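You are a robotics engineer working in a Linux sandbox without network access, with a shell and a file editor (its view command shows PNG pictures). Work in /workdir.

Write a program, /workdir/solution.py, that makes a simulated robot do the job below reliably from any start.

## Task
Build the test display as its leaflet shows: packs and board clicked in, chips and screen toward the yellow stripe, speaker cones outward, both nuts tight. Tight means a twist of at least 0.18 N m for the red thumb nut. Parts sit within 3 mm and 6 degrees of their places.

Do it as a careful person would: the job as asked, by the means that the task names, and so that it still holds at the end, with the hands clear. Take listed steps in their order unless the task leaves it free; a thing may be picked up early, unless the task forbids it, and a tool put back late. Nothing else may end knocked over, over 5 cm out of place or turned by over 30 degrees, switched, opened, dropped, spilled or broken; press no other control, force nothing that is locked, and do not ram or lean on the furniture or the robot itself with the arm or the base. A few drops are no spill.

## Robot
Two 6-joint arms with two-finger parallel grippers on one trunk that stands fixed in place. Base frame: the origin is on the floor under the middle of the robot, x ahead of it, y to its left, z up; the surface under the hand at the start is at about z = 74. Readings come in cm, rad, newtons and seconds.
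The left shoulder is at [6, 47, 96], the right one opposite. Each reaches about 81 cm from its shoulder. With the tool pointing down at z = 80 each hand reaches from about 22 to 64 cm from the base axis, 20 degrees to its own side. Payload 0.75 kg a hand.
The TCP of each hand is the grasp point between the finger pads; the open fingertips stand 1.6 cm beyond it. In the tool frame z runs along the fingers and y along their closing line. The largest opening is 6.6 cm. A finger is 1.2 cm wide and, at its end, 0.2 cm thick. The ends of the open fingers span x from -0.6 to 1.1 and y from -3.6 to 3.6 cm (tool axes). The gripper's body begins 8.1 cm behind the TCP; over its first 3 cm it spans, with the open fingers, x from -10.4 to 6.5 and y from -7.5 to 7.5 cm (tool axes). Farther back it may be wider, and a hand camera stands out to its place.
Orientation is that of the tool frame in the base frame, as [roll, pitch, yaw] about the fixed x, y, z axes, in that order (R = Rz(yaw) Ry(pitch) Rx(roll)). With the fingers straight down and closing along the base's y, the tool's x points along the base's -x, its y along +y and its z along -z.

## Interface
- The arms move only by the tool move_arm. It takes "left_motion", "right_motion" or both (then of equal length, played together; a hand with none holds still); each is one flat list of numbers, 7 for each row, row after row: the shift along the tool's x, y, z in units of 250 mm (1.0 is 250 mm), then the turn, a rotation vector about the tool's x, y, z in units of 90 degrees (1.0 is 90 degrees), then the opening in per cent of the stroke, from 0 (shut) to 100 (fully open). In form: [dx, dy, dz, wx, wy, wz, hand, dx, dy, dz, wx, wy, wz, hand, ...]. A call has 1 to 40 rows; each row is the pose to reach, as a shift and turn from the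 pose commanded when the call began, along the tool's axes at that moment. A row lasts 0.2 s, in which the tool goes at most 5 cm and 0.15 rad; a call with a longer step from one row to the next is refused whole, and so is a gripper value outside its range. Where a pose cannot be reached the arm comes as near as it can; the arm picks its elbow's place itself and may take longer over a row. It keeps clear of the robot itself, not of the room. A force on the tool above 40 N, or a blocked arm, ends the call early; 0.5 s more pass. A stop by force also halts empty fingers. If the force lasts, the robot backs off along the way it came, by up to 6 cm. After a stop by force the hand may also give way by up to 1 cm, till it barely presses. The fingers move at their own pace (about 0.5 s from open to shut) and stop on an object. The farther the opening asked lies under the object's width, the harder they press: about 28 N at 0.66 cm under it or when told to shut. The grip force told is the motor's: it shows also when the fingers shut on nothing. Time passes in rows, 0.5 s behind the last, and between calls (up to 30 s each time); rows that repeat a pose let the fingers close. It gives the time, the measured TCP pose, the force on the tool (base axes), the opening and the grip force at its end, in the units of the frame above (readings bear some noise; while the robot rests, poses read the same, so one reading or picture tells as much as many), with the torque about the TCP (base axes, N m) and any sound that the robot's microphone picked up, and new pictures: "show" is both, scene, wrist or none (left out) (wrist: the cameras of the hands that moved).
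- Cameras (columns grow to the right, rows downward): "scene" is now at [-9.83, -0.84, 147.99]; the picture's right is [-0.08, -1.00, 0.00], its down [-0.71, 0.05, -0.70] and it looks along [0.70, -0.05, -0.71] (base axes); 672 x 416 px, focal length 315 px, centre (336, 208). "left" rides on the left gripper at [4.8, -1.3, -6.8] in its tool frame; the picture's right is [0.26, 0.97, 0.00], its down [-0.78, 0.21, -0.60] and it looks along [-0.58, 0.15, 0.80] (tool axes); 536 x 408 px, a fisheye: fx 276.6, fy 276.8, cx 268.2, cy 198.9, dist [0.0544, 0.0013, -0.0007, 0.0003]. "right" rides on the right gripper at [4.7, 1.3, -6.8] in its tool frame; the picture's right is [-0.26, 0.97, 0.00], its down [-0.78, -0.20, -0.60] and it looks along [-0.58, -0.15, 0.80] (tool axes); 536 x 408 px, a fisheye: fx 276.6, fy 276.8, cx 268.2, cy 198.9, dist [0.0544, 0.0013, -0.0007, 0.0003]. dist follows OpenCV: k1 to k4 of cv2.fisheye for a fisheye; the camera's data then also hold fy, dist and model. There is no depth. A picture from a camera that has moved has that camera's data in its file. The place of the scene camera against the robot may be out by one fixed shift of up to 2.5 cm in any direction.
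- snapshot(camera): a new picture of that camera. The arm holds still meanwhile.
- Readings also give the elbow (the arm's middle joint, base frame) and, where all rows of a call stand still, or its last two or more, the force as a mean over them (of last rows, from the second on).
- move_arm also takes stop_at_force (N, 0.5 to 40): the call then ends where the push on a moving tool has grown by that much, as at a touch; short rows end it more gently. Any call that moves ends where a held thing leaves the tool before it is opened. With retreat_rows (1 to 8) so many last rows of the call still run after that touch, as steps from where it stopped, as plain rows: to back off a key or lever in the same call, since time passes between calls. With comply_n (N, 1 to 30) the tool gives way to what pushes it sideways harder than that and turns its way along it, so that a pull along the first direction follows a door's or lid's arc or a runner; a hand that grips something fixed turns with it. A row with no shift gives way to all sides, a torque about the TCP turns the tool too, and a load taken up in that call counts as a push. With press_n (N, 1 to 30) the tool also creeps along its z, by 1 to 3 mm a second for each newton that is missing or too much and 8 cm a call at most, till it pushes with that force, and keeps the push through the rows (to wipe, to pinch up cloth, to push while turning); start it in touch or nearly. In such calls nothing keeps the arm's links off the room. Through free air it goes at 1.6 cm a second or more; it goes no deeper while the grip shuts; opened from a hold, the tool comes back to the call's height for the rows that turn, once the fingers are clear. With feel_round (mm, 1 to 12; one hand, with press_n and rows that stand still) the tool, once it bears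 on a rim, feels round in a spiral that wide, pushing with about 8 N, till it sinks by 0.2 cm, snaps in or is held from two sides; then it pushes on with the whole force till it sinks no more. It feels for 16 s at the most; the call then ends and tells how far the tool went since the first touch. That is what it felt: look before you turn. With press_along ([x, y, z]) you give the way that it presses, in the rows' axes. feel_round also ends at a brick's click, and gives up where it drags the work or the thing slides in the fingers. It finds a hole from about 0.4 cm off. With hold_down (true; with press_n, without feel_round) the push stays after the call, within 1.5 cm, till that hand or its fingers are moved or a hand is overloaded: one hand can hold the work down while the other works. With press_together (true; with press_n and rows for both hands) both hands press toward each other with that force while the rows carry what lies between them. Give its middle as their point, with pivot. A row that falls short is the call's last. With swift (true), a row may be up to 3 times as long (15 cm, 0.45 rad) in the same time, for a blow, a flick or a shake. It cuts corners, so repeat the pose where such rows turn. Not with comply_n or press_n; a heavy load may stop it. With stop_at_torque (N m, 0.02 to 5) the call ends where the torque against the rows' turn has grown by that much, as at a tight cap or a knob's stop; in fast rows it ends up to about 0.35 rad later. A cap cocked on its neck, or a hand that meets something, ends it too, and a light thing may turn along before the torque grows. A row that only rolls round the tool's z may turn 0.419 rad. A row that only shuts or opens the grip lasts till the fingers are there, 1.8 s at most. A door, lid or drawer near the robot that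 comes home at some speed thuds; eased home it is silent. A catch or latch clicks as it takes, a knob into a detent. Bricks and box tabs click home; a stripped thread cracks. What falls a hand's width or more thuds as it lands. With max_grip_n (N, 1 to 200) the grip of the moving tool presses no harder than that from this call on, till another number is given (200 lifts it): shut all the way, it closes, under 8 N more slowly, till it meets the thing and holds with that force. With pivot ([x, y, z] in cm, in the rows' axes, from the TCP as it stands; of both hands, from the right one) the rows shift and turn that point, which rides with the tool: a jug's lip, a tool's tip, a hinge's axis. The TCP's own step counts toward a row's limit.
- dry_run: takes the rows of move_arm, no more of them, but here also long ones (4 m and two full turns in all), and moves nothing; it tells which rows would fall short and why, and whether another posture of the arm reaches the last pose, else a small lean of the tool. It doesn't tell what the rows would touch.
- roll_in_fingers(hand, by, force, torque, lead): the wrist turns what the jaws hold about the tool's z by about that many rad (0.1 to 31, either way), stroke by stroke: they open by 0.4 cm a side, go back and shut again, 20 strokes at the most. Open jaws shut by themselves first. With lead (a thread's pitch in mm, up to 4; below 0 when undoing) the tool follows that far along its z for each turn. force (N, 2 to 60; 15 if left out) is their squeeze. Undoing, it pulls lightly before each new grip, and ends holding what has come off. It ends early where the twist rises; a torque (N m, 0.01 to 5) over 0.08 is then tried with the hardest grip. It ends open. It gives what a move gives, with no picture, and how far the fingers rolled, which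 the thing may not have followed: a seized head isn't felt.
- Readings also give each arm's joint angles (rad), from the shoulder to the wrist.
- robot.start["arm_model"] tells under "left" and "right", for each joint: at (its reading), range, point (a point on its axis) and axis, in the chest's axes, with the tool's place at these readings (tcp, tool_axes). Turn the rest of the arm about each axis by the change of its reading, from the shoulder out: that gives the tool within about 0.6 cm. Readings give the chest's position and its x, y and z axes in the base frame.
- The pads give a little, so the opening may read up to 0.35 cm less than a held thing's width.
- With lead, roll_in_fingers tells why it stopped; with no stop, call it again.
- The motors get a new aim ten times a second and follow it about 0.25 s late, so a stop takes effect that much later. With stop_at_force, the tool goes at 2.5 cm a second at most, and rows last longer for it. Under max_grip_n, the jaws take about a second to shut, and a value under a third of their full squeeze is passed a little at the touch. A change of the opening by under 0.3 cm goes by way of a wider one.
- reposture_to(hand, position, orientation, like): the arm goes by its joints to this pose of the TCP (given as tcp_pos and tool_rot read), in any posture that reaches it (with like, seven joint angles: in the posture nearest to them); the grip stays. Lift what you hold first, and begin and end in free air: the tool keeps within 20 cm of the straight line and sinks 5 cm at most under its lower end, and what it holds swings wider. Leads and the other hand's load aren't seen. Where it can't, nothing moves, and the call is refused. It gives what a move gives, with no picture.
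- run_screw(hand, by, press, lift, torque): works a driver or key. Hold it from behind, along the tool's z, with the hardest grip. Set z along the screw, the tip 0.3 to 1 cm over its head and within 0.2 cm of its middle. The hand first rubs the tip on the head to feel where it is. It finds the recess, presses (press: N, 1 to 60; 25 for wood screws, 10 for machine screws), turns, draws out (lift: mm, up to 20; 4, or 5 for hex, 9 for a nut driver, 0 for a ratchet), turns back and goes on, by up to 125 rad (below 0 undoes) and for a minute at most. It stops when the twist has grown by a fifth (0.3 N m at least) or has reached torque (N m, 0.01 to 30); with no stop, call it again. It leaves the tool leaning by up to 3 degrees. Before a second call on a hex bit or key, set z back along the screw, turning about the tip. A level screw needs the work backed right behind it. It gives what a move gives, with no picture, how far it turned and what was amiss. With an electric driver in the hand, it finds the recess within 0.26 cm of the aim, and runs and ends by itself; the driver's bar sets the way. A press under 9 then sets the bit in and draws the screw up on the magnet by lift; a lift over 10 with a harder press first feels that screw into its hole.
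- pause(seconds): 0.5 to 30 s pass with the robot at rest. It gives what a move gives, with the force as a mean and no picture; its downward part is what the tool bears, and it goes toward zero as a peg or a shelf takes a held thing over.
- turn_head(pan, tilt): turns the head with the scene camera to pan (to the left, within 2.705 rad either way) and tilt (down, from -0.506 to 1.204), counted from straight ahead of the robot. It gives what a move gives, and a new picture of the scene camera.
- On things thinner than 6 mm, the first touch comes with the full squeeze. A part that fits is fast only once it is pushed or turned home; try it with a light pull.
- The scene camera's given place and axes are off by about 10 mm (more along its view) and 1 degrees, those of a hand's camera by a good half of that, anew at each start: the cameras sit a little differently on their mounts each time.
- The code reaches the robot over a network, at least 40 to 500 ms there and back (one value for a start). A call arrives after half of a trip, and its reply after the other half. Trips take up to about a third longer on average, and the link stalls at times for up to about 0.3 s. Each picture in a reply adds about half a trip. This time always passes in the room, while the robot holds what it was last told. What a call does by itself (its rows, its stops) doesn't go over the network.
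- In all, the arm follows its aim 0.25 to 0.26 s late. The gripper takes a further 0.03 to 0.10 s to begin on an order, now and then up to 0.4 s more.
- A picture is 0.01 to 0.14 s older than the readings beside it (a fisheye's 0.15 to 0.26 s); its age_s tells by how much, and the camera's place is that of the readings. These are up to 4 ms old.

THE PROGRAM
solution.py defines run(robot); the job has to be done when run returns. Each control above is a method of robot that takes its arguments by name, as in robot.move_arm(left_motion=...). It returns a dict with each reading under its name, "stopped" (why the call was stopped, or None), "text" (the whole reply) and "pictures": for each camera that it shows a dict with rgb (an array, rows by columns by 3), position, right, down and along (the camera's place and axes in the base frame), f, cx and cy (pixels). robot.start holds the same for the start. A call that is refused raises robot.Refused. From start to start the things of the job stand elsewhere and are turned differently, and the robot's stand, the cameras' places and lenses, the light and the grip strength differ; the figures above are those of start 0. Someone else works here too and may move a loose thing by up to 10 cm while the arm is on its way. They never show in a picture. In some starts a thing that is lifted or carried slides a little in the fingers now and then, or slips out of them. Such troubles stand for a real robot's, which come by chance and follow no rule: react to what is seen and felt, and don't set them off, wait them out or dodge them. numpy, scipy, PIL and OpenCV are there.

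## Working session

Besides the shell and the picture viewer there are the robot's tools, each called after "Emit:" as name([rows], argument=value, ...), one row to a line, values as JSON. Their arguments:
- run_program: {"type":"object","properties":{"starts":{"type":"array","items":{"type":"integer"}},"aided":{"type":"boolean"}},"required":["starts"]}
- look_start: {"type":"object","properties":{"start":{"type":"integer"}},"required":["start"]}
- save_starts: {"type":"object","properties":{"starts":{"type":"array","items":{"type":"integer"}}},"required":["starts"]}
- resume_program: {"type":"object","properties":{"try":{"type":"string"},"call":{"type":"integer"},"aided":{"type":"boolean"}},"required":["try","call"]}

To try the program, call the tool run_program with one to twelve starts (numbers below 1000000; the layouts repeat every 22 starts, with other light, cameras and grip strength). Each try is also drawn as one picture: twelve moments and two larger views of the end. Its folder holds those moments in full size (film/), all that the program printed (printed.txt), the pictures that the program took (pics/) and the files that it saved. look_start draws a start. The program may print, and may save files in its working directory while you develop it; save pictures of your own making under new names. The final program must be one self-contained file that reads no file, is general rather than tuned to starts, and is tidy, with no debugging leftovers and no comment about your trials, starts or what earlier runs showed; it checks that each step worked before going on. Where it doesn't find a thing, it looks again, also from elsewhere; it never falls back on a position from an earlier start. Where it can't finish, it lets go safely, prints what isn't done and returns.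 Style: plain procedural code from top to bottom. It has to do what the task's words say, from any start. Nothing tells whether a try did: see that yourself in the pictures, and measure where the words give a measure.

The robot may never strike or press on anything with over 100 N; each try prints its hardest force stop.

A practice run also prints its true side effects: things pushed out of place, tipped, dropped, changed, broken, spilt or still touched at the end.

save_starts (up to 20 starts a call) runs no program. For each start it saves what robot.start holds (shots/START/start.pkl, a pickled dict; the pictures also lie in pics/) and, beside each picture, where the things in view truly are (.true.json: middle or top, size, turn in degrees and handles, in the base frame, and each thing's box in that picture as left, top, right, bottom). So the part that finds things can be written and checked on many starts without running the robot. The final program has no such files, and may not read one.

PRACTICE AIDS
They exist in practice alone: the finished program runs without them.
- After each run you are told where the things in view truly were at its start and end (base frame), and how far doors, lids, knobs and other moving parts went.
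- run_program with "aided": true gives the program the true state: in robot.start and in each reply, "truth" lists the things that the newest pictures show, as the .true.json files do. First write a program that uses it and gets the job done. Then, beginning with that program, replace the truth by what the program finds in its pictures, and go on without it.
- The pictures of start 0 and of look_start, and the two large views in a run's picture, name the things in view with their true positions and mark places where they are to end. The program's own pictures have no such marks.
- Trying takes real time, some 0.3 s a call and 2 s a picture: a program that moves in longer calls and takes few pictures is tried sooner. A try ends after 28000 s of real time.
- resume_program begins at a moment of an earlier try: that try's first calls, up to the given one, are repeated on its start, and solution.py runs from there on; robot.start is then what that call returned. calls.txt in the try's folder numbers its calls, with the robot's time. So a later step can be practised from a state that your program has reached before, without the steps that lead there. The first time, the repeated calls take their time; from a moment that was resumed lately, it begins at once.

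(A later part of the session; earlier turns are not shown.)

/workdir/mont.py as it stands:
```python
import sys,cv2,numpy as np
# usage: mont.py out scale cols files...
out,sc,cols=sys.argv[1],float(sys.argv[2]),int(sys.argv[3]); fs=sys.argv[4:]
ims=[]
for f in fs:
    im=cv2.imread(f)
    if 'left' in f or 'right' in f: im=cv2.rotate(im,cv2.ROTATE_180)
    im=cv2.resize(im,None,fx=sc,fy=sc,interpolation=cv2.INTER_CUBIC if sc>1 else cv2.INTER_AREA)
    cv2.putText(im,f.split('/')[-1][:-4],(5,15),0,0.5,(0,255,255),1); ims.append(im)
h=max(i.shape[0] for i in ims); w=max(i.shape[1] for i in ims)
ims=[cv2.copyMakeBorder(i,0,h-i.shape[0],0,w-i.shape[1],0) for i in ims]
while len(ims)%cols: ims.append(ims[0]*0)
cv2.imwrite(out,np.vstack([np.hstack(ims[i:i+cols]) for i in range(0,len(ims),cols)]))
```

Emit:
run_program(starts=[33,23,25,36,22,26,38,35])

```text
start 33: the program ran to its end; ended at 819 s after 399 calls; force stops 0; side effects: none; picture: runs/013_start33/film.png
truly, at the start (base frame, cm): screen panel middle [30.9, 18.0, 78.6], turned -95.0 degrees; back wall middle [51.8, 16.3, 78.6], turned -95.0 degrees; display lid middle [51.9, -6.5, 76.7], turned -82.0 degrees; slotted post middle [49.5, -20.2, 78.8], turned -89.0 degrees; slotted post middle [49.7, -27.2, 78.8], turned -89.0 degrees; slotted post middle [55.0, -20.1, 78.8], turned -89.0 degrees; slotted post middle [55.2, -27.1, 78.8], turned -89.0 degrees; speaker plate middle [45.5, 20.9, 78.6], turned -95.0 degrees; speaker plate middle [44.9, 12.8, 78.6], turned -95.0 degrees; driver board middle [37.6, 17.5, 77.9], turned -95.0 degrees; battery pack middle [42.0, -20.3, 77.9], turned -89.0 degrees; red thumb nut middle [32.8, -22.0, 75.3], turned -15.0 degrees; battery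 pack middle [42.2, -27.5, 77.9], turned -89.0 degrees; red thumb nut middle [37.8, -29.4, 75.3], turned 109.0 degrees; post board middle [44.6, -23.8, 75.2], turned -89.0 degrees; panel rack middle [41.4, 17.2, 74.8], turned -95.0 degrees
truly, at the end (base frame, cm): screen panel middle [32.5, -4.6, 79.8], turned -90.0 degrees; display lid middle [35.6, -4.4, 85.0], turned -90.0 degrees; slotted post middle [32.5, 2.3, 79.5], turned 1.0 degrees; slotted post middle [38.5, -11.3, 79.5], turned 1.0 degrees; slotted post middle [38.5, 2.3, 79.5], turned 0.0 degrees; slotted post middle [32.5, -11.3, 79.5], turned 180.0 degrees; speaker plate middle [35.5, 2.0, 79.8], turned -180.0 degrees; red thumb nut middle [32.6, -22.2, 75.3], turned -15.0 degrees; red thumb nut middle [37.6, -29.5, 75.3], turned 109.0 degrees; display base middle [35.5, -4.5, 79.8], turned -90.0 degrees; lid rest middle [51.9, -6.5, 74.7], turned -82.0 degrees; post board middle [44.4, -24.0, 75.2], turned -89.0 degrees; panel rack middle [41.4, 17.2, 74.8], turned -95.0 degrees; display leaflet middle [70.4, -7.0, 87.3], turned -86.0 degrees; clean filter middle [31.0, 34.7, 77.1], turned 90.0 degrees; red scrap tray middle [45.5, 34.2, 75.8], turned -90.0 degrees
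['lid'] 399 819

start 23: the program ran to its end; ended at 1400 s after 664 calls; force stops 0; side effects: none; picture: runs/013_start23/film.png
truly, at the start (base frame, cm): screen panel middle [31.6, 23.0, 78.6], turned -93.0 degrees; back wall middle [52.6, 21.8, 78.6], turned -93.0 degrees; display lid middle [56.3, -1.8, 76.7], turned -113.0 degrees; slotted post middle [51.9, -16.8, 78.8], turned -88.0 degrees; slotted post middle [52.2, -23.8, 78.8], turned -88.0 degrees; slotted post middle [57.4, -16.6, 78.8], turned -88.0 degrees; slotted post middle [57.7, -23.6, 78.8], turned -88.0 degrees; speaker plate middle [46.1, 26.2, 78.6], turned -93.0 degrees; speaker plate middle [45.7, 18.1, 78.6], turned -93.0 degrees; driver board middle [38.3, 22.6, 77.9], turned -93.0 degrees; battery pack middle [44.4, -16.9, 77.9], turned -88.0 degrees; red thumb nut middle [38.3, -19.3, 75.3], turned -13.0 degrees; battery pack middle [44.7, -24.1, 77.9], turned -88.0 degrees; red thumb nut middle [39.2, -26.3, 75.3], turned -139.0 degrees; display base middle [40.5, 0.5, 79.8], turned -90.0 degrees; panel rack middle [42.1, 22.4, 74.8], turned -93.0 degrees
truly, at the end (base frame, cm): screen panel middle [36.5, 21.6, 75.4], turned -92.0 degrees; back wall middle [43.6, 0.5, 79.8], turned -90.0 degrees; display lid middle [56.3, -1.8, 76.7], turned -113.0 degrees; slotted post middle [37.5, -6.3, 79.5], turned 0.0 degrees; slotted post middle [43.5, -6.3, 79.5], turned 0.0 degrees; slotted post middle [37.5, 7.3, 79.5], turned -89.0 degrees; slotted post middle [43.5, 7.3, 79.5], turned -90.0 degrees; speaker plate middle [40.5, 6.9, 79.8], turned -180.0 degrees; speaker plate middle [40.5, -6.0, 79.8], turned 0.0 degrees; driver board middle [39.0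, 0.5, 79.1], turned -90.0 degrees; battery pack middle [41.6, 3.1, 78.6], turned -89.0 degrees; red thumb nut middle [38.2, -19.4, 75.3], turned -13.0 degrees; battery pack middle [41.6, -2.1, 78.6], turned -90.0 degrees; red thumb nut middle [39.1, -26.3, 75.3], turned -139.0 degrees; clean filter middle [36.0, 39.7, 77.1], turned 90.0 degrees; panel rack middle [42.0, 22.3, 74.8], turned -93.0 degrees
screen: the screen does not go in
screen: the screen does not go in
screen: the screen is not where it was
screen: the screen is not where it was
screen: the screen is not where it was
screen: the screen is not where it was
screen: the screen is not where it was
ok_from
    travel(job, arm, T, 100)
    ~~~~~~^^^^^^^^^^^^^^^^^^
  File "solution.py", line 943, in travel
    return follow(job, arm, travel_path(job, arm, joints_for(arm, goal)), hold=1)
  File "solution.py", line 852, in follow
    reply = order(job, "move_arm", **{arm.name + "_motion": [float(v) for v in rows]}, **options)
  File "solution.py", line 815, in order
    reply = getattr(job.robot, name)(**arguments)
  File "solution.py", line 1881, in go
    if DEV.clock > LIMIT: raise TimeoutError('dev limit')
                          ^^^^^^^^^^^^^^^^^^^^^^^^^^^^^^^
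TimeoutError: dev limit

['back wall'] 664 1400

start 25: the program ran to its end; ended at 1092 s after 523 calls; force stops 0; side effects: none; picture: runs/013_start25/film.png
truly, at the start (base frame, cm): screen panel middle [34.9, 13.1, 78.6], turned -89.0 degrees; back wall middle [55.9, 13.4, 78.6], turned -89.0 degrees; display lid middle [53.0, -9.6, 76.7], turned -96.0 degrees; slotted post middle [50.6, -25.7, 78.8], turned -89.0 degrees; slotted post middle [50.8, -32.7, 78.8], turned -89.0 degrees; slotted post middle [56.1, -25.6, 78.8], turned -89.0 degrees; slotted post middle [56.3, -32.6, 78.8], turned -89.0 degrees; speaker plate middle [49.2, 17.4, 78.6], turned -89.0 degrees; speaker plate middle [49.3, 9.2, 78.6], turned -89.0 degrees; driver board middle [41.6, 13.2, 77.9], turned -89.0 degrees; battery pack middle [36.5, -22.7, 75.6], turned 96.0 degrees; red thumb nut middle [36.1, -26.1, 75.3], turned 91.0 degrees; battery pack middle [43.3, -33.0, 77.9], turned -89.0 degrees; red thumb nut middle [36.3, -33.1, 75.3], turned 91.0 degrees; post board middle [45.7, -29.3, 75.2], turned -89.0 degrees; panel rack middle [45.4, 13.2, 74.8], turned -89.0 degrees
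truly, at the end (base frame, cm): screen panel middle [37.4, -9.4, 79.8], turned -90.0 degrees; display lid middle [40.5, -9.4, 85.0], turned -90.0 degrees; slotted post middle [37.5, -16.3, 79.5], turned 1.0 degrees; slotted post middle [37.5, -2.6, 79.5], turned 0.0 degrees; slotted post middle [43.5, -2.7, 79.5], turned 0.0 degrees; speaker plate middle [40.5, -3.0, 79.8], turned -180.0 degrees; red thumb nut middle [46.7, -33.3, 75.3], turned -156.0 degrees; red thumb nut middle [36.3, -33.1, 75.3], turned 91.0 degrees; display base middle [40.5, -9.5, 79.8], turned -90.0 degrees; lid rest middle [53.0, -9.6, 74.7], turned -96.0 degrees; post board middle [45.7, -29.3, 75.2], turned -89.0 degrees; panel rack middle [45.3, 13.3, 74.8], turned -90.0 degrees; clean filter middle [36.0, 29.7, 77.1], turned 90.0 degrees; display leaflet middle [75.7, -14.4, 87.3], turned -75.0 degrees; red scrap tray middle [50.5, 29.2, 75.8], turned -90.0 degrees; hood nut middle [43.5, 44.2, 88.9], turned -90.0 degrees
screen: the screen is not seen in the hand
['lid'] 523 1092

start 36: the program ran to its end; ended at 895 s after 456 calls; force stops 0; side effects: none; picture: runs/013_start36/film.png
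truly, at the start (base frame, cm): screen panel middle [31.3, 25.4, 78.6], turned -93.0 degrees; back wall middle [52.3, 24.3, 78.6], turned -93.0 degrees; display lid middle [50.9, 3.4, 76.7], turned -95.0 degrees; slotted post middle [47.6, -11.9, 78.8], turned -92.0 degrees; slotted post middle [47.7, -19.0, 78.9], turned -94.0 degrees; slotted post middle [53.1, -12.1, 78.8], turned -92.0 degrees; slotted post middle [52.9, -19.1, 78.8], turned -92.0 degrees; speaker plate middle [45.8, 28.8, 78.6], turned -93.0 degrees; speaker plate middle [45.4, 20.6, 78.6], turned -93.0 degrees; driver board middle [38.0, 25.1, 77.9], turned -93.0 degrees; battery pack middle [40.1, -11.6, 77.9], turned -92.0 degrees; red thumb nut middle [32.6, -13.5, 75.3], turned 103.0 degrees; battery pack middle [43.8, -18.0, 77.7], turned 79.0 degrees; red thumb nut middle [32.9, -18.4, 75.3], turned 88.0 degrees; panel rack middle [41.8, 24.9, 74.8], turned -93.0 degrees; post board middle [42.5, -15.2, 75.2], turned -92.0 degrees
truly, at the end (base frame, cm): screen panel middle [32.5, 5.4, 79.8], turned -90.0 degrees; display lid middle [35.6, 5.4, 85.0], turned -90.0 degrees; slotted post middle [32.5, -1.3, 79.5], turned 0.0 degrees; slotted post middle [38.5, 12.3, 79.5], turned 0.0 degrees; slotted post middle [32.5, 12.3, 79.5], turned -89.0 degrees; slotted post middle [38.5, -1.3, 79.5], turned 0.0 degrees; speaker plate middle [35.5, -1.0, 79.8], turned 0.0 degrees; red thumb nut middle [32.5, -13.6, 75.3], turned 103.0 degrees; red thumb nut middle [32.9, -18.5, 75.3], turned 88.0 degrees; display base middle [35.5, 5.5, 79.8], turned -90.0 degrees; lid rest middle [50.9, 3.4, 74.7], turned -95.0 degrees; panel rack middle [41.7, 24.9, 74.8], turned -93.0 degrees; post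 board middle [42.5, -15.3, 75.2], turned -92.0 degrees; display leaflet middle [72.1, 0.0, 87.3], turned -77.0 degrees; clean filter middle [31.0, 44.7, 77.1], turned 90.0 degrees; red scrap tray middle [45.5, 44.2, 75.8], turned -90.0 degrees
['lid'] 456 894

start 22: the program ran to its end; ended at 1402 s after 728 calls; force stops 0; side effects: none; picture: runs/013_start22/film.png
truly, at the start (base frame, cm): screen panel middle [29.2, 28.7, 78.6], turned -90.0 degrees; back wall middle [50.2, 28.7, 78.6], turned -90.0 degrees; display lid middle [53.4, 9.6, 76.7], turned -94.0 degrees; slotted post middle [47.4, -6.1, 78.8], turned -96.0 degrees; slotted post middle [46.6, -13.1, 78.8], turned -96.0 degrees; slotted post middle [52.8, -6.7, 78.8], turned -96.0 degrees; slotted post middle [52.0, -13.7, 78.8], turned -96.0 degrees; speaker plate middle [43.5, 32.8, 78.6], turned -90.0 degrees; speaker plate middle [43.5, 24.6, 78.6], turned -90.0 degrees; driver board middle [35.9, 28.7, 77.9], turned -90.0 degrees; battery pack middle [39.9, -5.2, 77.9], turned -96.0 degrees; red thumb nut middle [30.6, -6.0, 75.3], turned -165.0 degrees; battery pack middle [39.1, -12.3, 77.9], turned -96.0 degrees; red thumb nut middle [32.1, -13.7, 75.3], turned -157.0 degrees; post board middle [42.0, -9.0, 75.2], turned -96.0 degrees; display base middle [40.5, 10.5, 79.8], turned -90.0 degrees
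truly, at the end (base frame, cm): screen panel middle [28.6, 28.6, 79.1], turned -90.0 degrees; back wall middle [43.6, 10.5, 79.8], turned 90.0 degrees; display lid middle [53.4, 9.6, 76.7], turned -94.0 degrees; slotted post middle [37.5, 3.7, 79.5], turned -90.0 degrees; slotted post middle [43.5, 17.3, 79.5], turned -180.0 degrees; slotted post middle [43.5, 3.7, 79.5], turned -90.0 degrees; slotted post middle [37.5, 17.3, 79.5], turned 0.0 degrees; speaker plate middle [40.6, 4.1, 79.8], turned 0.0 degrees; driver board middle [39.0, 10.5, 79.1], turned -90.0 degrees; battery pack middle [41.6, 13.1, 78.6], turned 90.0 degrees; red thumb nut middle [30.5, -6.0, 75.3], turned -166.0 degrees; battery pack middle [41.6, 7.9, 78.6], turned -90.0 degrees; red thumb nut middle [32.1, -13.7, 75.3], turned -157.0 degrees; panel rack middle [39.1, 29.7, 74.8], turned -91.0 degrees; display base middle [40.5, 10.5, 79.8], turned -90.0 degrees; clean filter middle [36.0, 49.7, 77.1], turned 90.0 degrees
screen: the screen does not go in
screen: the screen does not go in
screen: the screen does not go in
~^^^^^^^^^^^^^^^^^^^^^^^^^^^^^^^^^^^^^^^^^^^^^^^^^^^^^^^^^^^^^^^^^^^^^^
  File "solution.py", line 874, in glide
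    return follow(job, arm, line(arm, tool_of(arm), goals, step), hold=hold)
  File "solution.py", line 852, in follow
    reply = order(job, "move_arm", **{arm.name + "_motion": [float(v) for v in rows]}, **options)
  File "solution.py", line 815, in order
    reply = getattr(job.robot, name)(**arguments)
  File "solution.py", line 1881, in go
    if DEV.clock > LIMIT: raise TimeoutError('dev limit')
                          ^^^^^^^^^^^^^^^^^^^^^^^^^^^^^^^
TimeoutError: dev limit

['back wall'] 728 1402

start 26: the program ran to its end; ended at 687 s after 377 calls; force stops 0; side effects: none; picture: runs/013_start26/film.png
truly, at the start (base frame, cm): screen panel middle [39.5, 24.9, 78.6], turned -82.0 degrees; back wall middle [60.3, 27.8, 78.6], turned -82.0 degrees; display lid middle [59.9, 6.0, 76.7], turned -93.0 degrees; slotted post middle [50.6, -9.4, 78.8], turned -83.0 degrees; slotted post middle [51.5, -16.4, 78.8], turned -83.0 degrees; slotted post middle [56.1, -8.7, 78.8], turned -83.0 degrees; slotted post middle [57.0, -15.6, 78.8], turned -83.0 degrees; speaker plate middle [53.2, 30.9, 78.6], turned -82.0 degrees; speaker plate middle [54.3, 22.8, 78.6], turned -82.0 degrees; driver board middle [46.2, 25.8, 77.9], turned -82.0 degrees; battery pack middle [43.1, -10.3, 77.9], turned -83.0 degrees; red thumb nut middle [36.2, -11.3, 75.3], turned 97.0 degrees; battery pack middle [47.3, -12.2, 77.9], turned 107.0 degrees; red thumb nut middle [35.3, -16.9, 75.3], turned -124.0 degrees; display base middle [45.5, 5.5, 79.8], turned -90.0 degrees; panel rack middle [49.9, 26.3, 74.8], turned -82.0 degrees
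truly, at the end (base frame, cm): screen panel middle [39.5, 24.9, 78.6], turned -82.0 degrees; back wall middle [60.3, 27.8, 78.6], turned -82.0 degrees; display lid middle [59.9, 6.0, 76.7], turned -93.0 degrees; slotted post middle [50.6, -9.4, 78.8], turned -83.0 degrees; slotted post middle [51.5, -16.4, 78.8], turned -83.0 degrees; slotted post middle [56.0, -8.7, 78.8], turned -83.0 degrees; slotted post middle [57.0, -15.6, 78.8], turned -83.0 degrees; speaker plate middle [53.2, 30.9, 78.6], turned -82.0 degrees; speaker plate middle [54.3, 22.8, 78.6], turned -82.0 degrees; driver board middle [45.1, 26.0, 75.2], turned -82.0 degrees; battery pack middle [46.5, 8.2, 78.6], turned -91.0 degrees; red thumb nut middle [36.2, -11.3, 75.3], turned 97.0 degrees; battery pack middle [46.5, 3.0, 78.6], turned 89.0 degrees; red thumb nut middle [35.3, -16.9, 75.3], turned -124.0 degrees; clean filter middle [41.0, 44.7, 77.1], turned 90.0 degrees; hood nut middle [48.5, 59.2, 88.9], turned -90.0 degrees
driver board: the board does not go in
driver board: the board is not where it was
driver board: the board is not where it was
driver board: the board is not where it was
driver board: the board is not where it was
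driver board: the board is not where it was
driver board: the board is not where it was
driver board: the board is not where it was
driver board: the board is not where it was
['right pack'] 377 686

start 38: the program ran to its end; ended at 921 s after 468 calls; force stops 0; side effects: none; picture: runs/013_start38/film.png
truly, at the start (base frame, cm): screen panel middle [38.5, 11.1, 78.6], turned -86.0 degrees; back wall middle [59.4, 12.6, 78.6], turned -86.0 degrees; display lid middle [59.1, -9.3, 76.7], turned -105.0 degrees; slotted post middle [49.9, -26.6, 78.8], turned -94.0 degrees; slotted post middle [49.4, -33.6, 78.8], turned -94.0 degrees; slotted post middle [55.4, -27.0, 78.8], turned -94.0 degrees; slotted post middle [54.9, -33.9, 78.8], turned -94.0 degrees; speaker plate middle [52.5, 16.2, 78.6], turned -86.0 degrees; speaker plate middle [53.1, 8.0, 78.6], turned -86.0 degrees; driver board middle [45.2, 11.6, 77.9], turned -86.0 degrees; battery pack middle [41.4, -27.1, 78.5], turned 146.0 degrees; red thumb nut middle [35.9, -27.2, 75.3], turned -159.0 degrees; battery pack middle [44.7, -32.9, 77.9], turned 85.0 degrees; red thumb nut middle [39.3, -33.0, 75.3], turned -138.0 degrees; panel rack middle [48.9, 11.9, 74.8], turned -86.0 degrees; post board middle [44.7, -29.8, 75.2], turned -94.0 degrees
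truly, at the end (base frame, cm): screen panel middle [42.5, -9.4, 79.8], turned -90.0 degrees; display lid middle [45.4, -9.4, 85.0], turned -90.0 degrees; slotted post middle [42.5, -2.6, 79.5], turned 1.0 degrees; slotted post middle [42.4, -16.2, 79.5], turned -91.0 degrees; slotted post middle [48.5, -2.7, 79.5], turned -90.0 degrees; slotted post middle [48.4, -16.3, 79.5], turned 1.0 degrees; speaker plate middle [45.5, -3.0, 79.8], turned -180.0 degrees; red thumb nut middle [35.3, -27.3, 75.3], turned -159.0 degrees; red thumb nut middle [38.6, -33.2, 75.3], turned -138.0 degrees; display base middle [45.4, -9.5, 79.8], turned -90.0 degrees; lid rest middle [59.1, -9.3, 74.7], turned -105.0 degrees; post board middle [44.0, -30.0, 75.2], turned -94.0 degrees; panel rack middle [49.0, 11.6, 74.8], turned -86.0 degrees; display leaflet middle [78.3, -8.6, 87.3], turned -94.0 degrees; clean filter middle [41.0, 29.7, 77.1], turned 90.0 degrees; red scrap tray middle [55.5, 29.2, 75.8], turned -90.0 degrees
['lid'] 468 920

start 35: the program ran to its end; ended at 1034 s after 490 calls; force stops 0; side effects: none; picture: runs/013_start35/film.png
truly, at the start (base frame, cm): screen panel middle [30.6, 13.8, 78.6], turned -90.0 degrees; back wall middle [51.6, 13.7, 78.6], turned -90.0 degrees; display lid middle [49.3, -4.0, 76.7], turned -87.0 degrees; slotted post middle [44.0, -20.0, 78.8], turned -94.0 degrees; slotted post middle [43.5, -27.0, 78.8], turned -94.0 degrees; slotted post middle [49.4, -20.4, 78.8], turned -94.0 degrees; slotted post middle [48.9, -27.4, 78.8], turned -94.0 degrees; speaker plate middle [45.0, 17.8, 78.6], turned -90.0 degrees; speaker plate middle [45.0, 9.6, 78.6], turned -90.0 degrees; driver board middle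 [37.3, 13.8, 77.9], turned -90.0 degrees; battery pack middle [36.5, -19.4, 77.9], turned -94.0 degrees; red thumb nut middle [29.5, -19.0, 75.3], turned 86.0 degrees; battery pack middle [30.2, -23.8, 75.6], turned -123.0 degrees; red thumb nut middle [39.0, -28.3, 75.3], turned -55.0 degrees; post board middle [38.7, -23.1, 75.2], turned -94.0 degrees; display base middle [35.5, -4.5, 79.8], turned -90.0 degrees
truly, at the end (base frame, cm): screen panel middle [32.5, -4.5, 79.8], turned -90.0 degrees; display lid middle [35.5, -4.5, 85.0], turned -90.0 degrees; slotted post middle [32.5, 2.3, 79.5], turned 0.0 degrees; slotted post middle [32.5, -11.3, 79.5], turned 0.0 degrees; slotted post middle [38.5, 2.3, 79.5], turned -90.0 degrees; speaker plate middle [35.5, 1.9, 79.8], turned -180.0 degrees; red thumb nut middle [29.3, -19.0, 75.3], turned 86.0 degrees; red thumb nut middle [38.7, -28.4, 75.3], turned -55.0 degrees; display base middle [35.5, -4.5, 79.8], turned -90.0 degrees; lid rest middle [49.3, -4.0, 74.7], turned -87.0 degrees; post board middle [38.5, -23.2, 75.2], turned -94.0 degrees; panel rack middle [41.1, 13.8, 74.8], turned -90.0 degrees; display leaflet middle [70.7, -7.5, 87.3], turned -88.0 degrees; clean filter middle [31.0, 34.7, 77.1], turned 90.0 degrees; red scrap tray middle [45.5, 34.2, 75.8], turned -90.0 degrees
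['lid'] 490 1033
```

```bash
cd /workdir; grep -h CHECKPOINT runs/013_start*/trace.txt | grep lid; for s in 33 23 25 36 22 26 38 35; do echo -n "$s: "; grep ATTEMPT runs/013_start$s/trace.txt | awk '{printf "%s%s", ($5==0?" "substr($4,1,4)":":""), ($6=="True"?"+":"-")}'; echo; done; n=$(grep "MOVE screen" runs/013_start23/trace.txt | head -1 | cut -d' ' -f1); awk -v a=$n '$1>=a && $1<=a+60' runs/013_start23/trace.txt | grep -v settle | cut -c1-130
```

```text
523 1092s CHECKPOINT lid real 1819 cpu 80 rss ['191320']
399 819s CHECKPOINT lid real 1410 cpu 58 rss ['191548']
490 1033s CHECKPOINT lid real 1731 cpu 92 rss ['193544']
456 894s CHECKPOINT lid real 1540 cpu 65 rss ['190580']
468 920s CHECKPOINT lid real 1549 cpu 60 rss ['190644']
33:  pack:+ pack:-+ boar:+ post:+ post:+ post:+ post:+ spea:+ spea:+ spea:+ wall:+ scre:-+ lid:+
23:  pack:+ pack:+ boar:+ post:+ post:+ post:--+ post:+ spea:+ spea:+ wall:+ scre:------- scre:-------
25:  pack:+ pack:+ boar:+ post:+ post:+ post:+ post:-+ spea:+ spea:+ spea:+ wall:+ scre:- scre:+ lid:+
36:  pack:+ pack:-+ boar:+ post:+ post:+ post:-+ post:+ spea:+ spea:+ wall:+ scre:--+ lid:+
22:  pack:+ pack:-+ boar:+ post:+ post:+ post:+ post:+ spea:+ spea:+ wall:+ scre:------- scre:------- scre:-------
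26:  pack:+ pack:--+ boar:-------
38:  pack:+ pack:+ boar:-+ post:+ post:+ post:-+ post:+ spea:+ spea:+ spea:+ spea:+ wall:+ scre:+ lid:+
35:  pack:+ pack:+ boar:+ post:+ post:+ post:+ post:+ spea:+ spea:+ spea:+ wall:+ scre:-+ lid:+
327 673s measure base left 0.61 660 [-0.09 0.14 0.03 0.23 -0.33 0.34] 
327 673s measure wall left 0.59 150 [-0.92 -0.44 -0.06 0.02 1.19 -0.10] 
327 673s RELEASED True [0.31 -0.25 -0.13 -0.00 0.80 0.05] base [40.1 0.40] -0.16
327 673s CHECKPOINT back wall real 1136 cpu 52 rss ['191056']
327 673s plan screen 4.93 [('left', 7, 0.5, 0.0, 0)]
327 673s MOVE screen screen left 7 True
330 685s measure screen left 0.78 225 [-1.10 1.11 0.59 0.25 0.47 -0.03] 
332 688s measure screen left 0.37 227 [0.20 0.14 0.07 -0.01 0.18 0.12] 
335 693s gripped 0.46 [0.24 -0.39 -0.84 0.14 0.11 0.07]
336 695s lifted 0.46
341 705s measure base right 0.68 624 [0.48 -0.19 0.65 -0.09 -0.00 0.06] 
341 705s measure base left 0.63 655 [0.22 0.59 1.50 0.09 0.11 -0.12] 
341 705s measure screen right 0.44 261 [-0.10 0.28 3.93 0.28 0.07 0.01] 
341 705s hover 0 [-1.73 0.67 2.47] grip [-0.45 0.06 -3.81 -0.04 0.24 0.01]
342 707s hovering [-1.16 -1.60 4.59] [-1.65 -9.04 0.15] 0.46
343 709s touched [-2.80 -5.66 0.36] [-2.67 -9.59 -0.31] 0.46
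344 712s drawn [0.95 -1.86 -5.21] [-1.82 -8.79 0.01] 0.46
345 714s redrawn [1.18 -1.36 -4.97] [-1.76 -8.62 -0.07] 0.46
346 717s upright [1.65 -1.43 -5.44] [0.12 0.10 0.06] 0.46
347 720s sunk [0.59 -1.44 -13.4] [-0.21 -0.04 -0.33] 0.46
348 723s slid [0.25 -2.09 40.4] [-0.11 -0.03 -0.23] 0.46
349 725s slid [0.55 -1.52 14.7] [-0.02 0.05 -0.19] 0.46
350 727s slid [0.92 -2.03 4.09] [-0.32 -0.16 -0.11] 0.46
351 730s slid [0.92 -2.03 4.09] [-0.32 -0.16 0.00] 0.46
352 734s slid [0.85 -1.75 4.12] [-0.03 -0.16 -0.21] 0.46
352 734s ATTEMPT screen 0 False
356 739s measure base right 0.65 648 [-0.10 0.19 0.46 0.00 0.05 -0.01] 
356 739s measure base left 0.58 754 [0.02 -0.07 0.90 -0.02 0.05 -0.03] 
356 739s measure screen right 0.46 262 [0.15 0.13 0.16 0.36 0.15 -0.03] 
356 739s hover 0 [-1.19 -0.02 1.00] grip [0.04 -0.00 -0.25 0.01 0.34 0.01]
358 743s hovering [-2.04 -0.58 6.57] [-1.78 -8.88 -0.05] 0.46
359 744s touched [-3.29 -5.02 0.55] [-2.79 -9.51 -0.11] 0.46
360 747s drawn [-1.63 -4.21 0.38] [-2.56 -9.35 -0.15] 0.46
361 750s redrawn [2.68 -2.49 -2.93] [-2.29 -8.58 0.21] 0.46
362 753s upright [2.04 -2.42 -4.97] [-0.31 -0.10 0.11] 0.46
363 756s sunk [1.18 -2.17 -13.1] [-0.30 0.02 -0.23] 0.46
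364 759s slid [-0.10 -2.21 41.6] [-0.27 -0.07 -0.06] 0.46
365 761s slid [0.35 -2.19 17.0] [-0.34 -0.04 -0.07] 0.46
366 763s slid [0.79 -2.40 4.72] [-0.65 -0.25 -0.00] 0.46
367 766s slid [0.50 -2.39 4.19] [-0.58 -0.02 -0.14] 0.46
368 770s slid [0.59 -1.98 4.25] [-0.18 -0.14 -0.11] 0.46
368 770s ATTEMPT screen 1 False
372 775s measure base right 0.65 654 [-0.43 -0.00 0.23 0.02 0.08 -0.00] 
372 775s measure base left 0.58 742 [-0.16 0.60 0.38 0.04 0.02 -0.04] 
372 775s measure screen right 0.45 262 [0.85 1.22 -1.31 -0.98 -0.18 -0.36] 
372 775s hover 0 [-0.85 0.65 -0.76] grip [1.19 0.03 0.78 -0.02 -0.78 0.02]
376 781s hovering [-2.97 -1.94 4.52] [-2.03 -8.93 -0.11] 0.46
377 783s touched [-0.26 0.41 -2.60] [-1.56 -8.67 0.25] 0.46
378 786s drawn [0.59 0.62 -3.99] [-1.46 -8.55 -0.13] 0.46
379 789s upright [1.68 0.69 -4.66] [0.15 0.36 0.14] 0.46
380 792s sunk [0.86 0.61 -12.7] [0.15 0.31 0.05] 0.46
381 794s slid [-0.71 0.59 41.2] [-0.04 0.17 -0.03] 0.46
382 796s slid [-0.91 0.56 15.1] [0.06 0.25 -0.16] 0.46
383 798s slid [-0.76 0.60 4.25] [-0.06 0.21 -0.09] 0.46
384 802s slid [0.43 -0.02 3.37] [-0.07 -0.02 -0.07] 0.46
385 805s slid [0.65 -0.13 3.39] [-0.07 -0.19 -0.16] 0.46
385 805s ATTEMPT screen 2 False
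```

```bash
cd /workdir; python3 fv.py 013_start23 2 2.5 700 330_screen 341_screen >/dev/null; cp v/m.png v/m1.png; python3 fv.py -n 013_start23 2 2.5 700 330_screen 341_screen; python3 mont.py v/m2.png 1 1 v/m1.png v/m.png 2>/dev/null || python3 -c "
import cv2,numpy as np
cv2.imwrite('v/m2.png',np.vstack([cv2.imread('v/m1.png'),cv2.imread('v/m.png')]))"; python3 -c "
import cv2,numpy as np
a,b=cv2.imread('v/m1.png'),cv2.imread('v/m.png')
cv2.imwrite('v/m2.png',np.vstack([a[120:600],b[120:600]]))"
```

```text
2 tiles
```

View /workdir/v/m2.png

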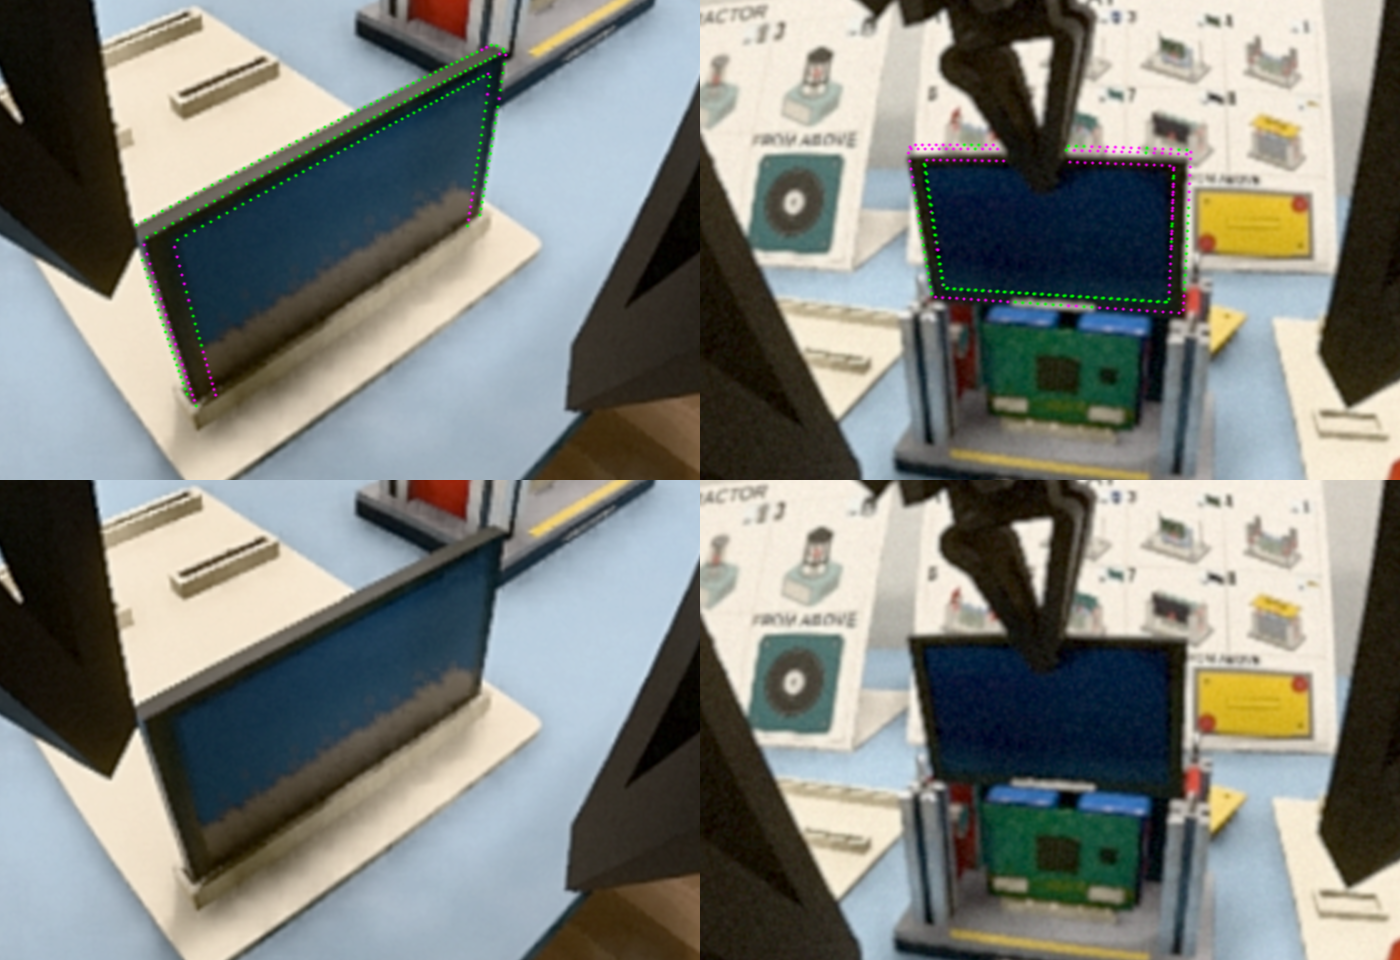

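```bash
cd /workdir; for s in 33 25 36 22 38 35; do echo "== $s"; n=$(grep "MOVE screen" runs/013_start$s/trace.txt | head -1 | cut -d' ' -f1); awk -v a=$n '$1>=a && $1<=a+62' runs/013_start$s/trace.txt | awk '/MOVE lid/{exit} {print}' | grep -E "measure screen|hover |ATTEMPT|RELEASED|slid \[[^]]* -?[0-9]\.[0-9]+\]" | cut -c1-130 | head -18; done
```

```text
== 33
333 682s RELEASED True [-0.22 0.60 0.22 0.11 0.32 -0.09] base [36.8 -4.72] -0.60
336 694s measure screen left 0.68 215 [1.91 1.31 0.55 -0.04 0.05 -0.31] 
338 697s measure screen left 0.38 207 [0.55 0.25 -0.16 -0.02 0.04 -0.01] 
347 714s measure screen right 0.44 257 [0.73 0.97 2.03 -0.50 -0.30 -0.14] 
347 714s hover 0 [-0.18 -0.16 1.39] grip [0.14 0.10 -2.35 -0.07 -0.37 0.02]
355 735s slid [1.14 -0.76 3.29] [-0.23 -0.11 0.05] 0.45
356 738s slid [1.00 -0.70 3.26] [-0.11 0.00 0.03] 0.45
357 741s slid [1.18 -0.49 3.20] [-0.01 -0.22 0.08] 0.45
357 741s ATTEMPT screen 0 False
361 747s measure screen right 0.47 260 [1.39 -0.61 -1.08 0.00 -0.36 0.07] 
361 747s hover 0 [-0.95 -0.01 0.71] grip [-0.56 0.08 0.74 -0.06 -0.02 0.02]
373 772s slid [0.87 -1.73 2.69] [-0.31 0.03 -0.10] 0.45
373 772s ATTEMPT screen 1 True
376 776s measure screen right 0.53 185 [0.45 -1.98 -0.55 0.34 0.79 0.57] 
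377 776s measure screen left 0.24 159 [0.39 0.22 -0.49 -0.46 0.53 -1.32] UNSEEN
377 776s RELEASED True [0.46 -1.80 -0.27 -0.03 0.41 -0.35] base [36.8 -4.65] -0.53
== 25
418 891s RELEASED True [-0.01 0.49 0.29 0.13 -0.04 -0.15] base [41.3 -9.56] -0.11
421 903s measure screen left 0.75 220 [1.14 -1.60 -0.07 -0.28 -0.16 -0.06] 
423 908s measure screen left 0.45 201 [1.62 0.43 -1.16 -0.01 -0.82 -0.08] 
433 927s measure screen right 0.36 259 [0.74 -0.58 0.47 -1.07 -0.37 -0.03] UNSEEN
435 927s measure screen right 0.38 255 [0.07 -0.00 2.90 1.04 0.09 0.14] 
435 927s hover 1 [-1.10 0.55 2.42] grip [-1.59 0.01 -2.74 -0.01 1.04 0.01]
440 941s ATTEMPT screen 0 False
444 943s measure screen right 0.36 258 [0.86 -3.22 -0.53 -1.82 -0.08 -0.26] UNSEEN
446 943s measure screen right 0.35 259 [0.44 -3.32 0.10 -2.58 0.05 -0.43] UNSEEN
449 948s measure screen right 0.35 213 [1.08 -3.25 -2.85 -5.07 -0.14 -0.96] UNSEEN
455 960s measure screen right 0.49 172 [1.77 -2.22 -2.20 -3.60 -0.56 -0.49] 
455 960s hover 0 [-0.13 -3.16 -3.03] grip [-1.38 0.09 2.47 -0.08 -3.16 0.02]
458 962s measure screen right 0.46 177 [0.70 0.09 -0.94 -0.57 -0.27 -0.03] 
458 962s hover 1 [-2.09 2.19 -3.78] grip [0.09 0.04 0.30 -0.04 -0.22 0.01]
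470 991s measure screen left 0.77 144 [-0.47 -0.28 0.39 -0.08 -0.01 0.17] 
472 994s measure screen left 0.74 220 [-0.59 0.05 0.06 -0.15 -0.01 -0.18] 
474 999s measure screen left 0.44 195 [1.74 -0.06 -1.01 0.00 -0.99 0.02] 
== 36
375 744s RELEASED True [0.24 0.34 0.38 0.20 0.60 -0.27] base [36.1 6.47] 0.62
378 756s measure screen left 0.76 214 [-0.33 0.41 0.65 0.12 0.55 -0.12] 
380 758s measure screen left 0.37 241 [0.42 -0.03 0.06 -0.13 0.02 -0.29] 
390 777s measure screen right 0.45 223 [1.43 1.74 1.77 -1.11 -0.59 -0.59] 
390 777s hover 0 [-0.74 1.70 1.54] grip [1.28 0.20 -2.21 -0.15 -0.93 0.05]
400 800s slid [0.60 1.00 2.73] [0.20 0.25 0.27] 0.46
401 803s slid [0.80 1.02 2.75] [0.22 0.21 -0.13] 0.46
402 806s slid [0.71 0.82 2.74] [0.22 0.21 -0.19] 0.46
402 806s ATTEMPT screen 0 False
406 812s measure screen right 0.46 223 [1.62 -1.03 -0.53 -1.14 -0.55 -0.51] 
406 812s hover 0 [-0.19 -1.58 1.05] grip [-1.23 0.16 0.06 -0.12 -1.05 0.05]
413 826s ATTEMPT screen 1 False
417 829s measure screen right 0.46 228 [0.89 -5.79 0.70 -5.74 -0.37 -1.01] 
417 829s hover 0 [0.84 -5.00 -4.48] grip [-5.66 0.10 -0.97 -0.07 -5.34 0.01]
420 831s measure screen right 0.49 219 [1.10 -0.11 -1.03 0.01 -0.34 -0.22] 
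420 831s hover 1 [0.44 -0.73 -1.47] grip [-0.24 0.08 0.50 -0.07 -0.00 0.03]
428 850s slid [0.03 1.76 2.49] [0.45 0.27 0.04] 0.46
428 850s ATTEMPT screen 2 True
== 22
374 773s RELEASED True [0.48 0.51 0.79 0.39 0.55 -0.34] base [41.1 10.4] -0.50
377 786s measure screen left 0.73 206 [0.04 -0.20 0.26 -0.15 0.35 0.14] 
379 788s measure screen left 0.40 218 [0.16 0.21 0.09 -0.11 -0.13 -0.23] 
388 805s measure screen right 0.46 220 [1.54 2.08 2.64 -0.90 -0.73 -0.47] 
388 805s hover 0 [-2.03 1.24 1.42] grip [1.57 0.23 -3.05 -0.17 -0.76 0.05]
395 822s ATTEMPT screen 0 False
399 824s measure screen right 0.44 226 [0.63 -3.50 0.50 -3.08 -0.12 -0.70] 
399 824s hover 0 [-0.27 -4.05 -1.63] grip [-3.48 0.06 -0.67 -0.04 -2.83 0.02]
410 849s slid [1.35 0.55 3.89] [-0.12 -0.39 0.19] 0.47
411 852s slid [0.92 0.61 3.89] [-0.06 -0.17 -0.19] 0.47
412 855s slid [1.25 0.52 3.79] [-0.06 -0.35 -0.32] 0.47
412 855s ATTEMPT screen 1 False
416 861s measure screen right 0.47 225 [1.52 0.11 -1.35 -0.52 -0.54 -0.28] 
416 861s hover 0 [-0.51 0.11 -0.69] grip [-0.08 0.13 0.89 -0.11 -0.44 0.03]
420 872s ATTEMPT screen 2 False
424 875s measure screen right 0.46 231 [-0.00 -5.92 2.01 -5.54 0.08 -1.00] 
424 875s hover 0 [0.29 -5.67 -3.60] grip [-5.59 0.05 -2.24 -0.03 -5.15 0.01]
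428 878s measure screen right 0.43 224 [0.47 -3.48 -0.05 -2.74 -0.00 -0.71] 
== 38
415 817s RELEASED True [0.02 0.46 -0.02 0.10 0.62 -0.27] base [46.3 -9.00] 0.24
418 828s measure screen right 0.75 229 [1.06 -0.31 -0.65 0.03 -0.13 0.23] 
420 832s measure screen right 0.39 182 [0.46 -0.34 -0.24 -0.01 0.12 -0.07] 
430 850s measure screen left 0.47 248 [1.25 -0.80 1.04 -0.76 -0.77 -0.50] 
430 850s hover 0 [-0.28 -0.31 2.38] grip [-0.22 -0.23 -1.21 0.17 0.62 -0.02]
438 870s slid [0.09 0.09 2.92] [0.21 -0.14 0.09] 0.48
439 874s slid [1.22 0.61 2.54] [0.12 -0.20 -0.23] 0.48
439 874s ATTEMPT screen 0 True
442 878s measure screen left 0.63 168 [5.42 1.73 0.45 0.36 -3.93 0.01] 
443 878s measure screen right 0.09 73 [-1.85 1.32 1.95 -0.35 -1.38 -0.84] UNSEEN
443 878s RELEASED True [2.07 1.35 0.61 0.49 -2.91 0.34] base [46.3 -9.02] 0.18
== 35
424 912s RELEASED True [0.34 0.50 0.09 0.10 0.32 -0.06] base [36.6 -4.40] 0.82
427 924s measure screen left 0.66 226 [-0.44 0.20 1.40 0.20 0.35 -0.01] 
429 927s measure screen left 0.37 220 [0.30 -0.16 0.33 -0.04 -0.00 0.16] 
439 944s measure screen right 0.51 266 [1.40 0.63 1.32 0.20 -0.45 -0.07] 
439 944s hover 0 [-2.64 1.71 -0.36] grip [0.10 0.15 -1.81 -0.11 0.28 0.03]
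448 964s ATTEMPT screen 0 False
453 967s measure screen right 0.54 253 [1.29 7.17 -0.66 6.07 -0.28 0.87] 
453 967s hover 0 [-1.72 3.69 9.90] grip [6.73 0.11 -0.93 -0.08 5.83 0.04]
457 971s measure screen right 0.52 261 [1.28 0.33 -0.29 0.01 -0.56 0.14] 
457 971s hover 1 [-0.63 -0.16 -0.95] grip [0.14 0.12 -0.11 -0.10 0.07 0.01]
464 989s slid [0.74 0.18 2.43] [0.12 0.14 -0.08] 0.48
464 989s ATTEMPT screen 1 True
467 992s measure screen right 0.65 162 [7.43 1.50 0.79 -0.56 -6.04 -0.91] 
468 992s measure screen left 0.34 116 [1.28 0.00 -1.06 -0.15 0.73 -0.50] UNSEEN
468 992s RELEASED True [1.54 1.05 1.06 -0.22 -4.19 -0.64] base [36.6 -4.32] 0.77
```

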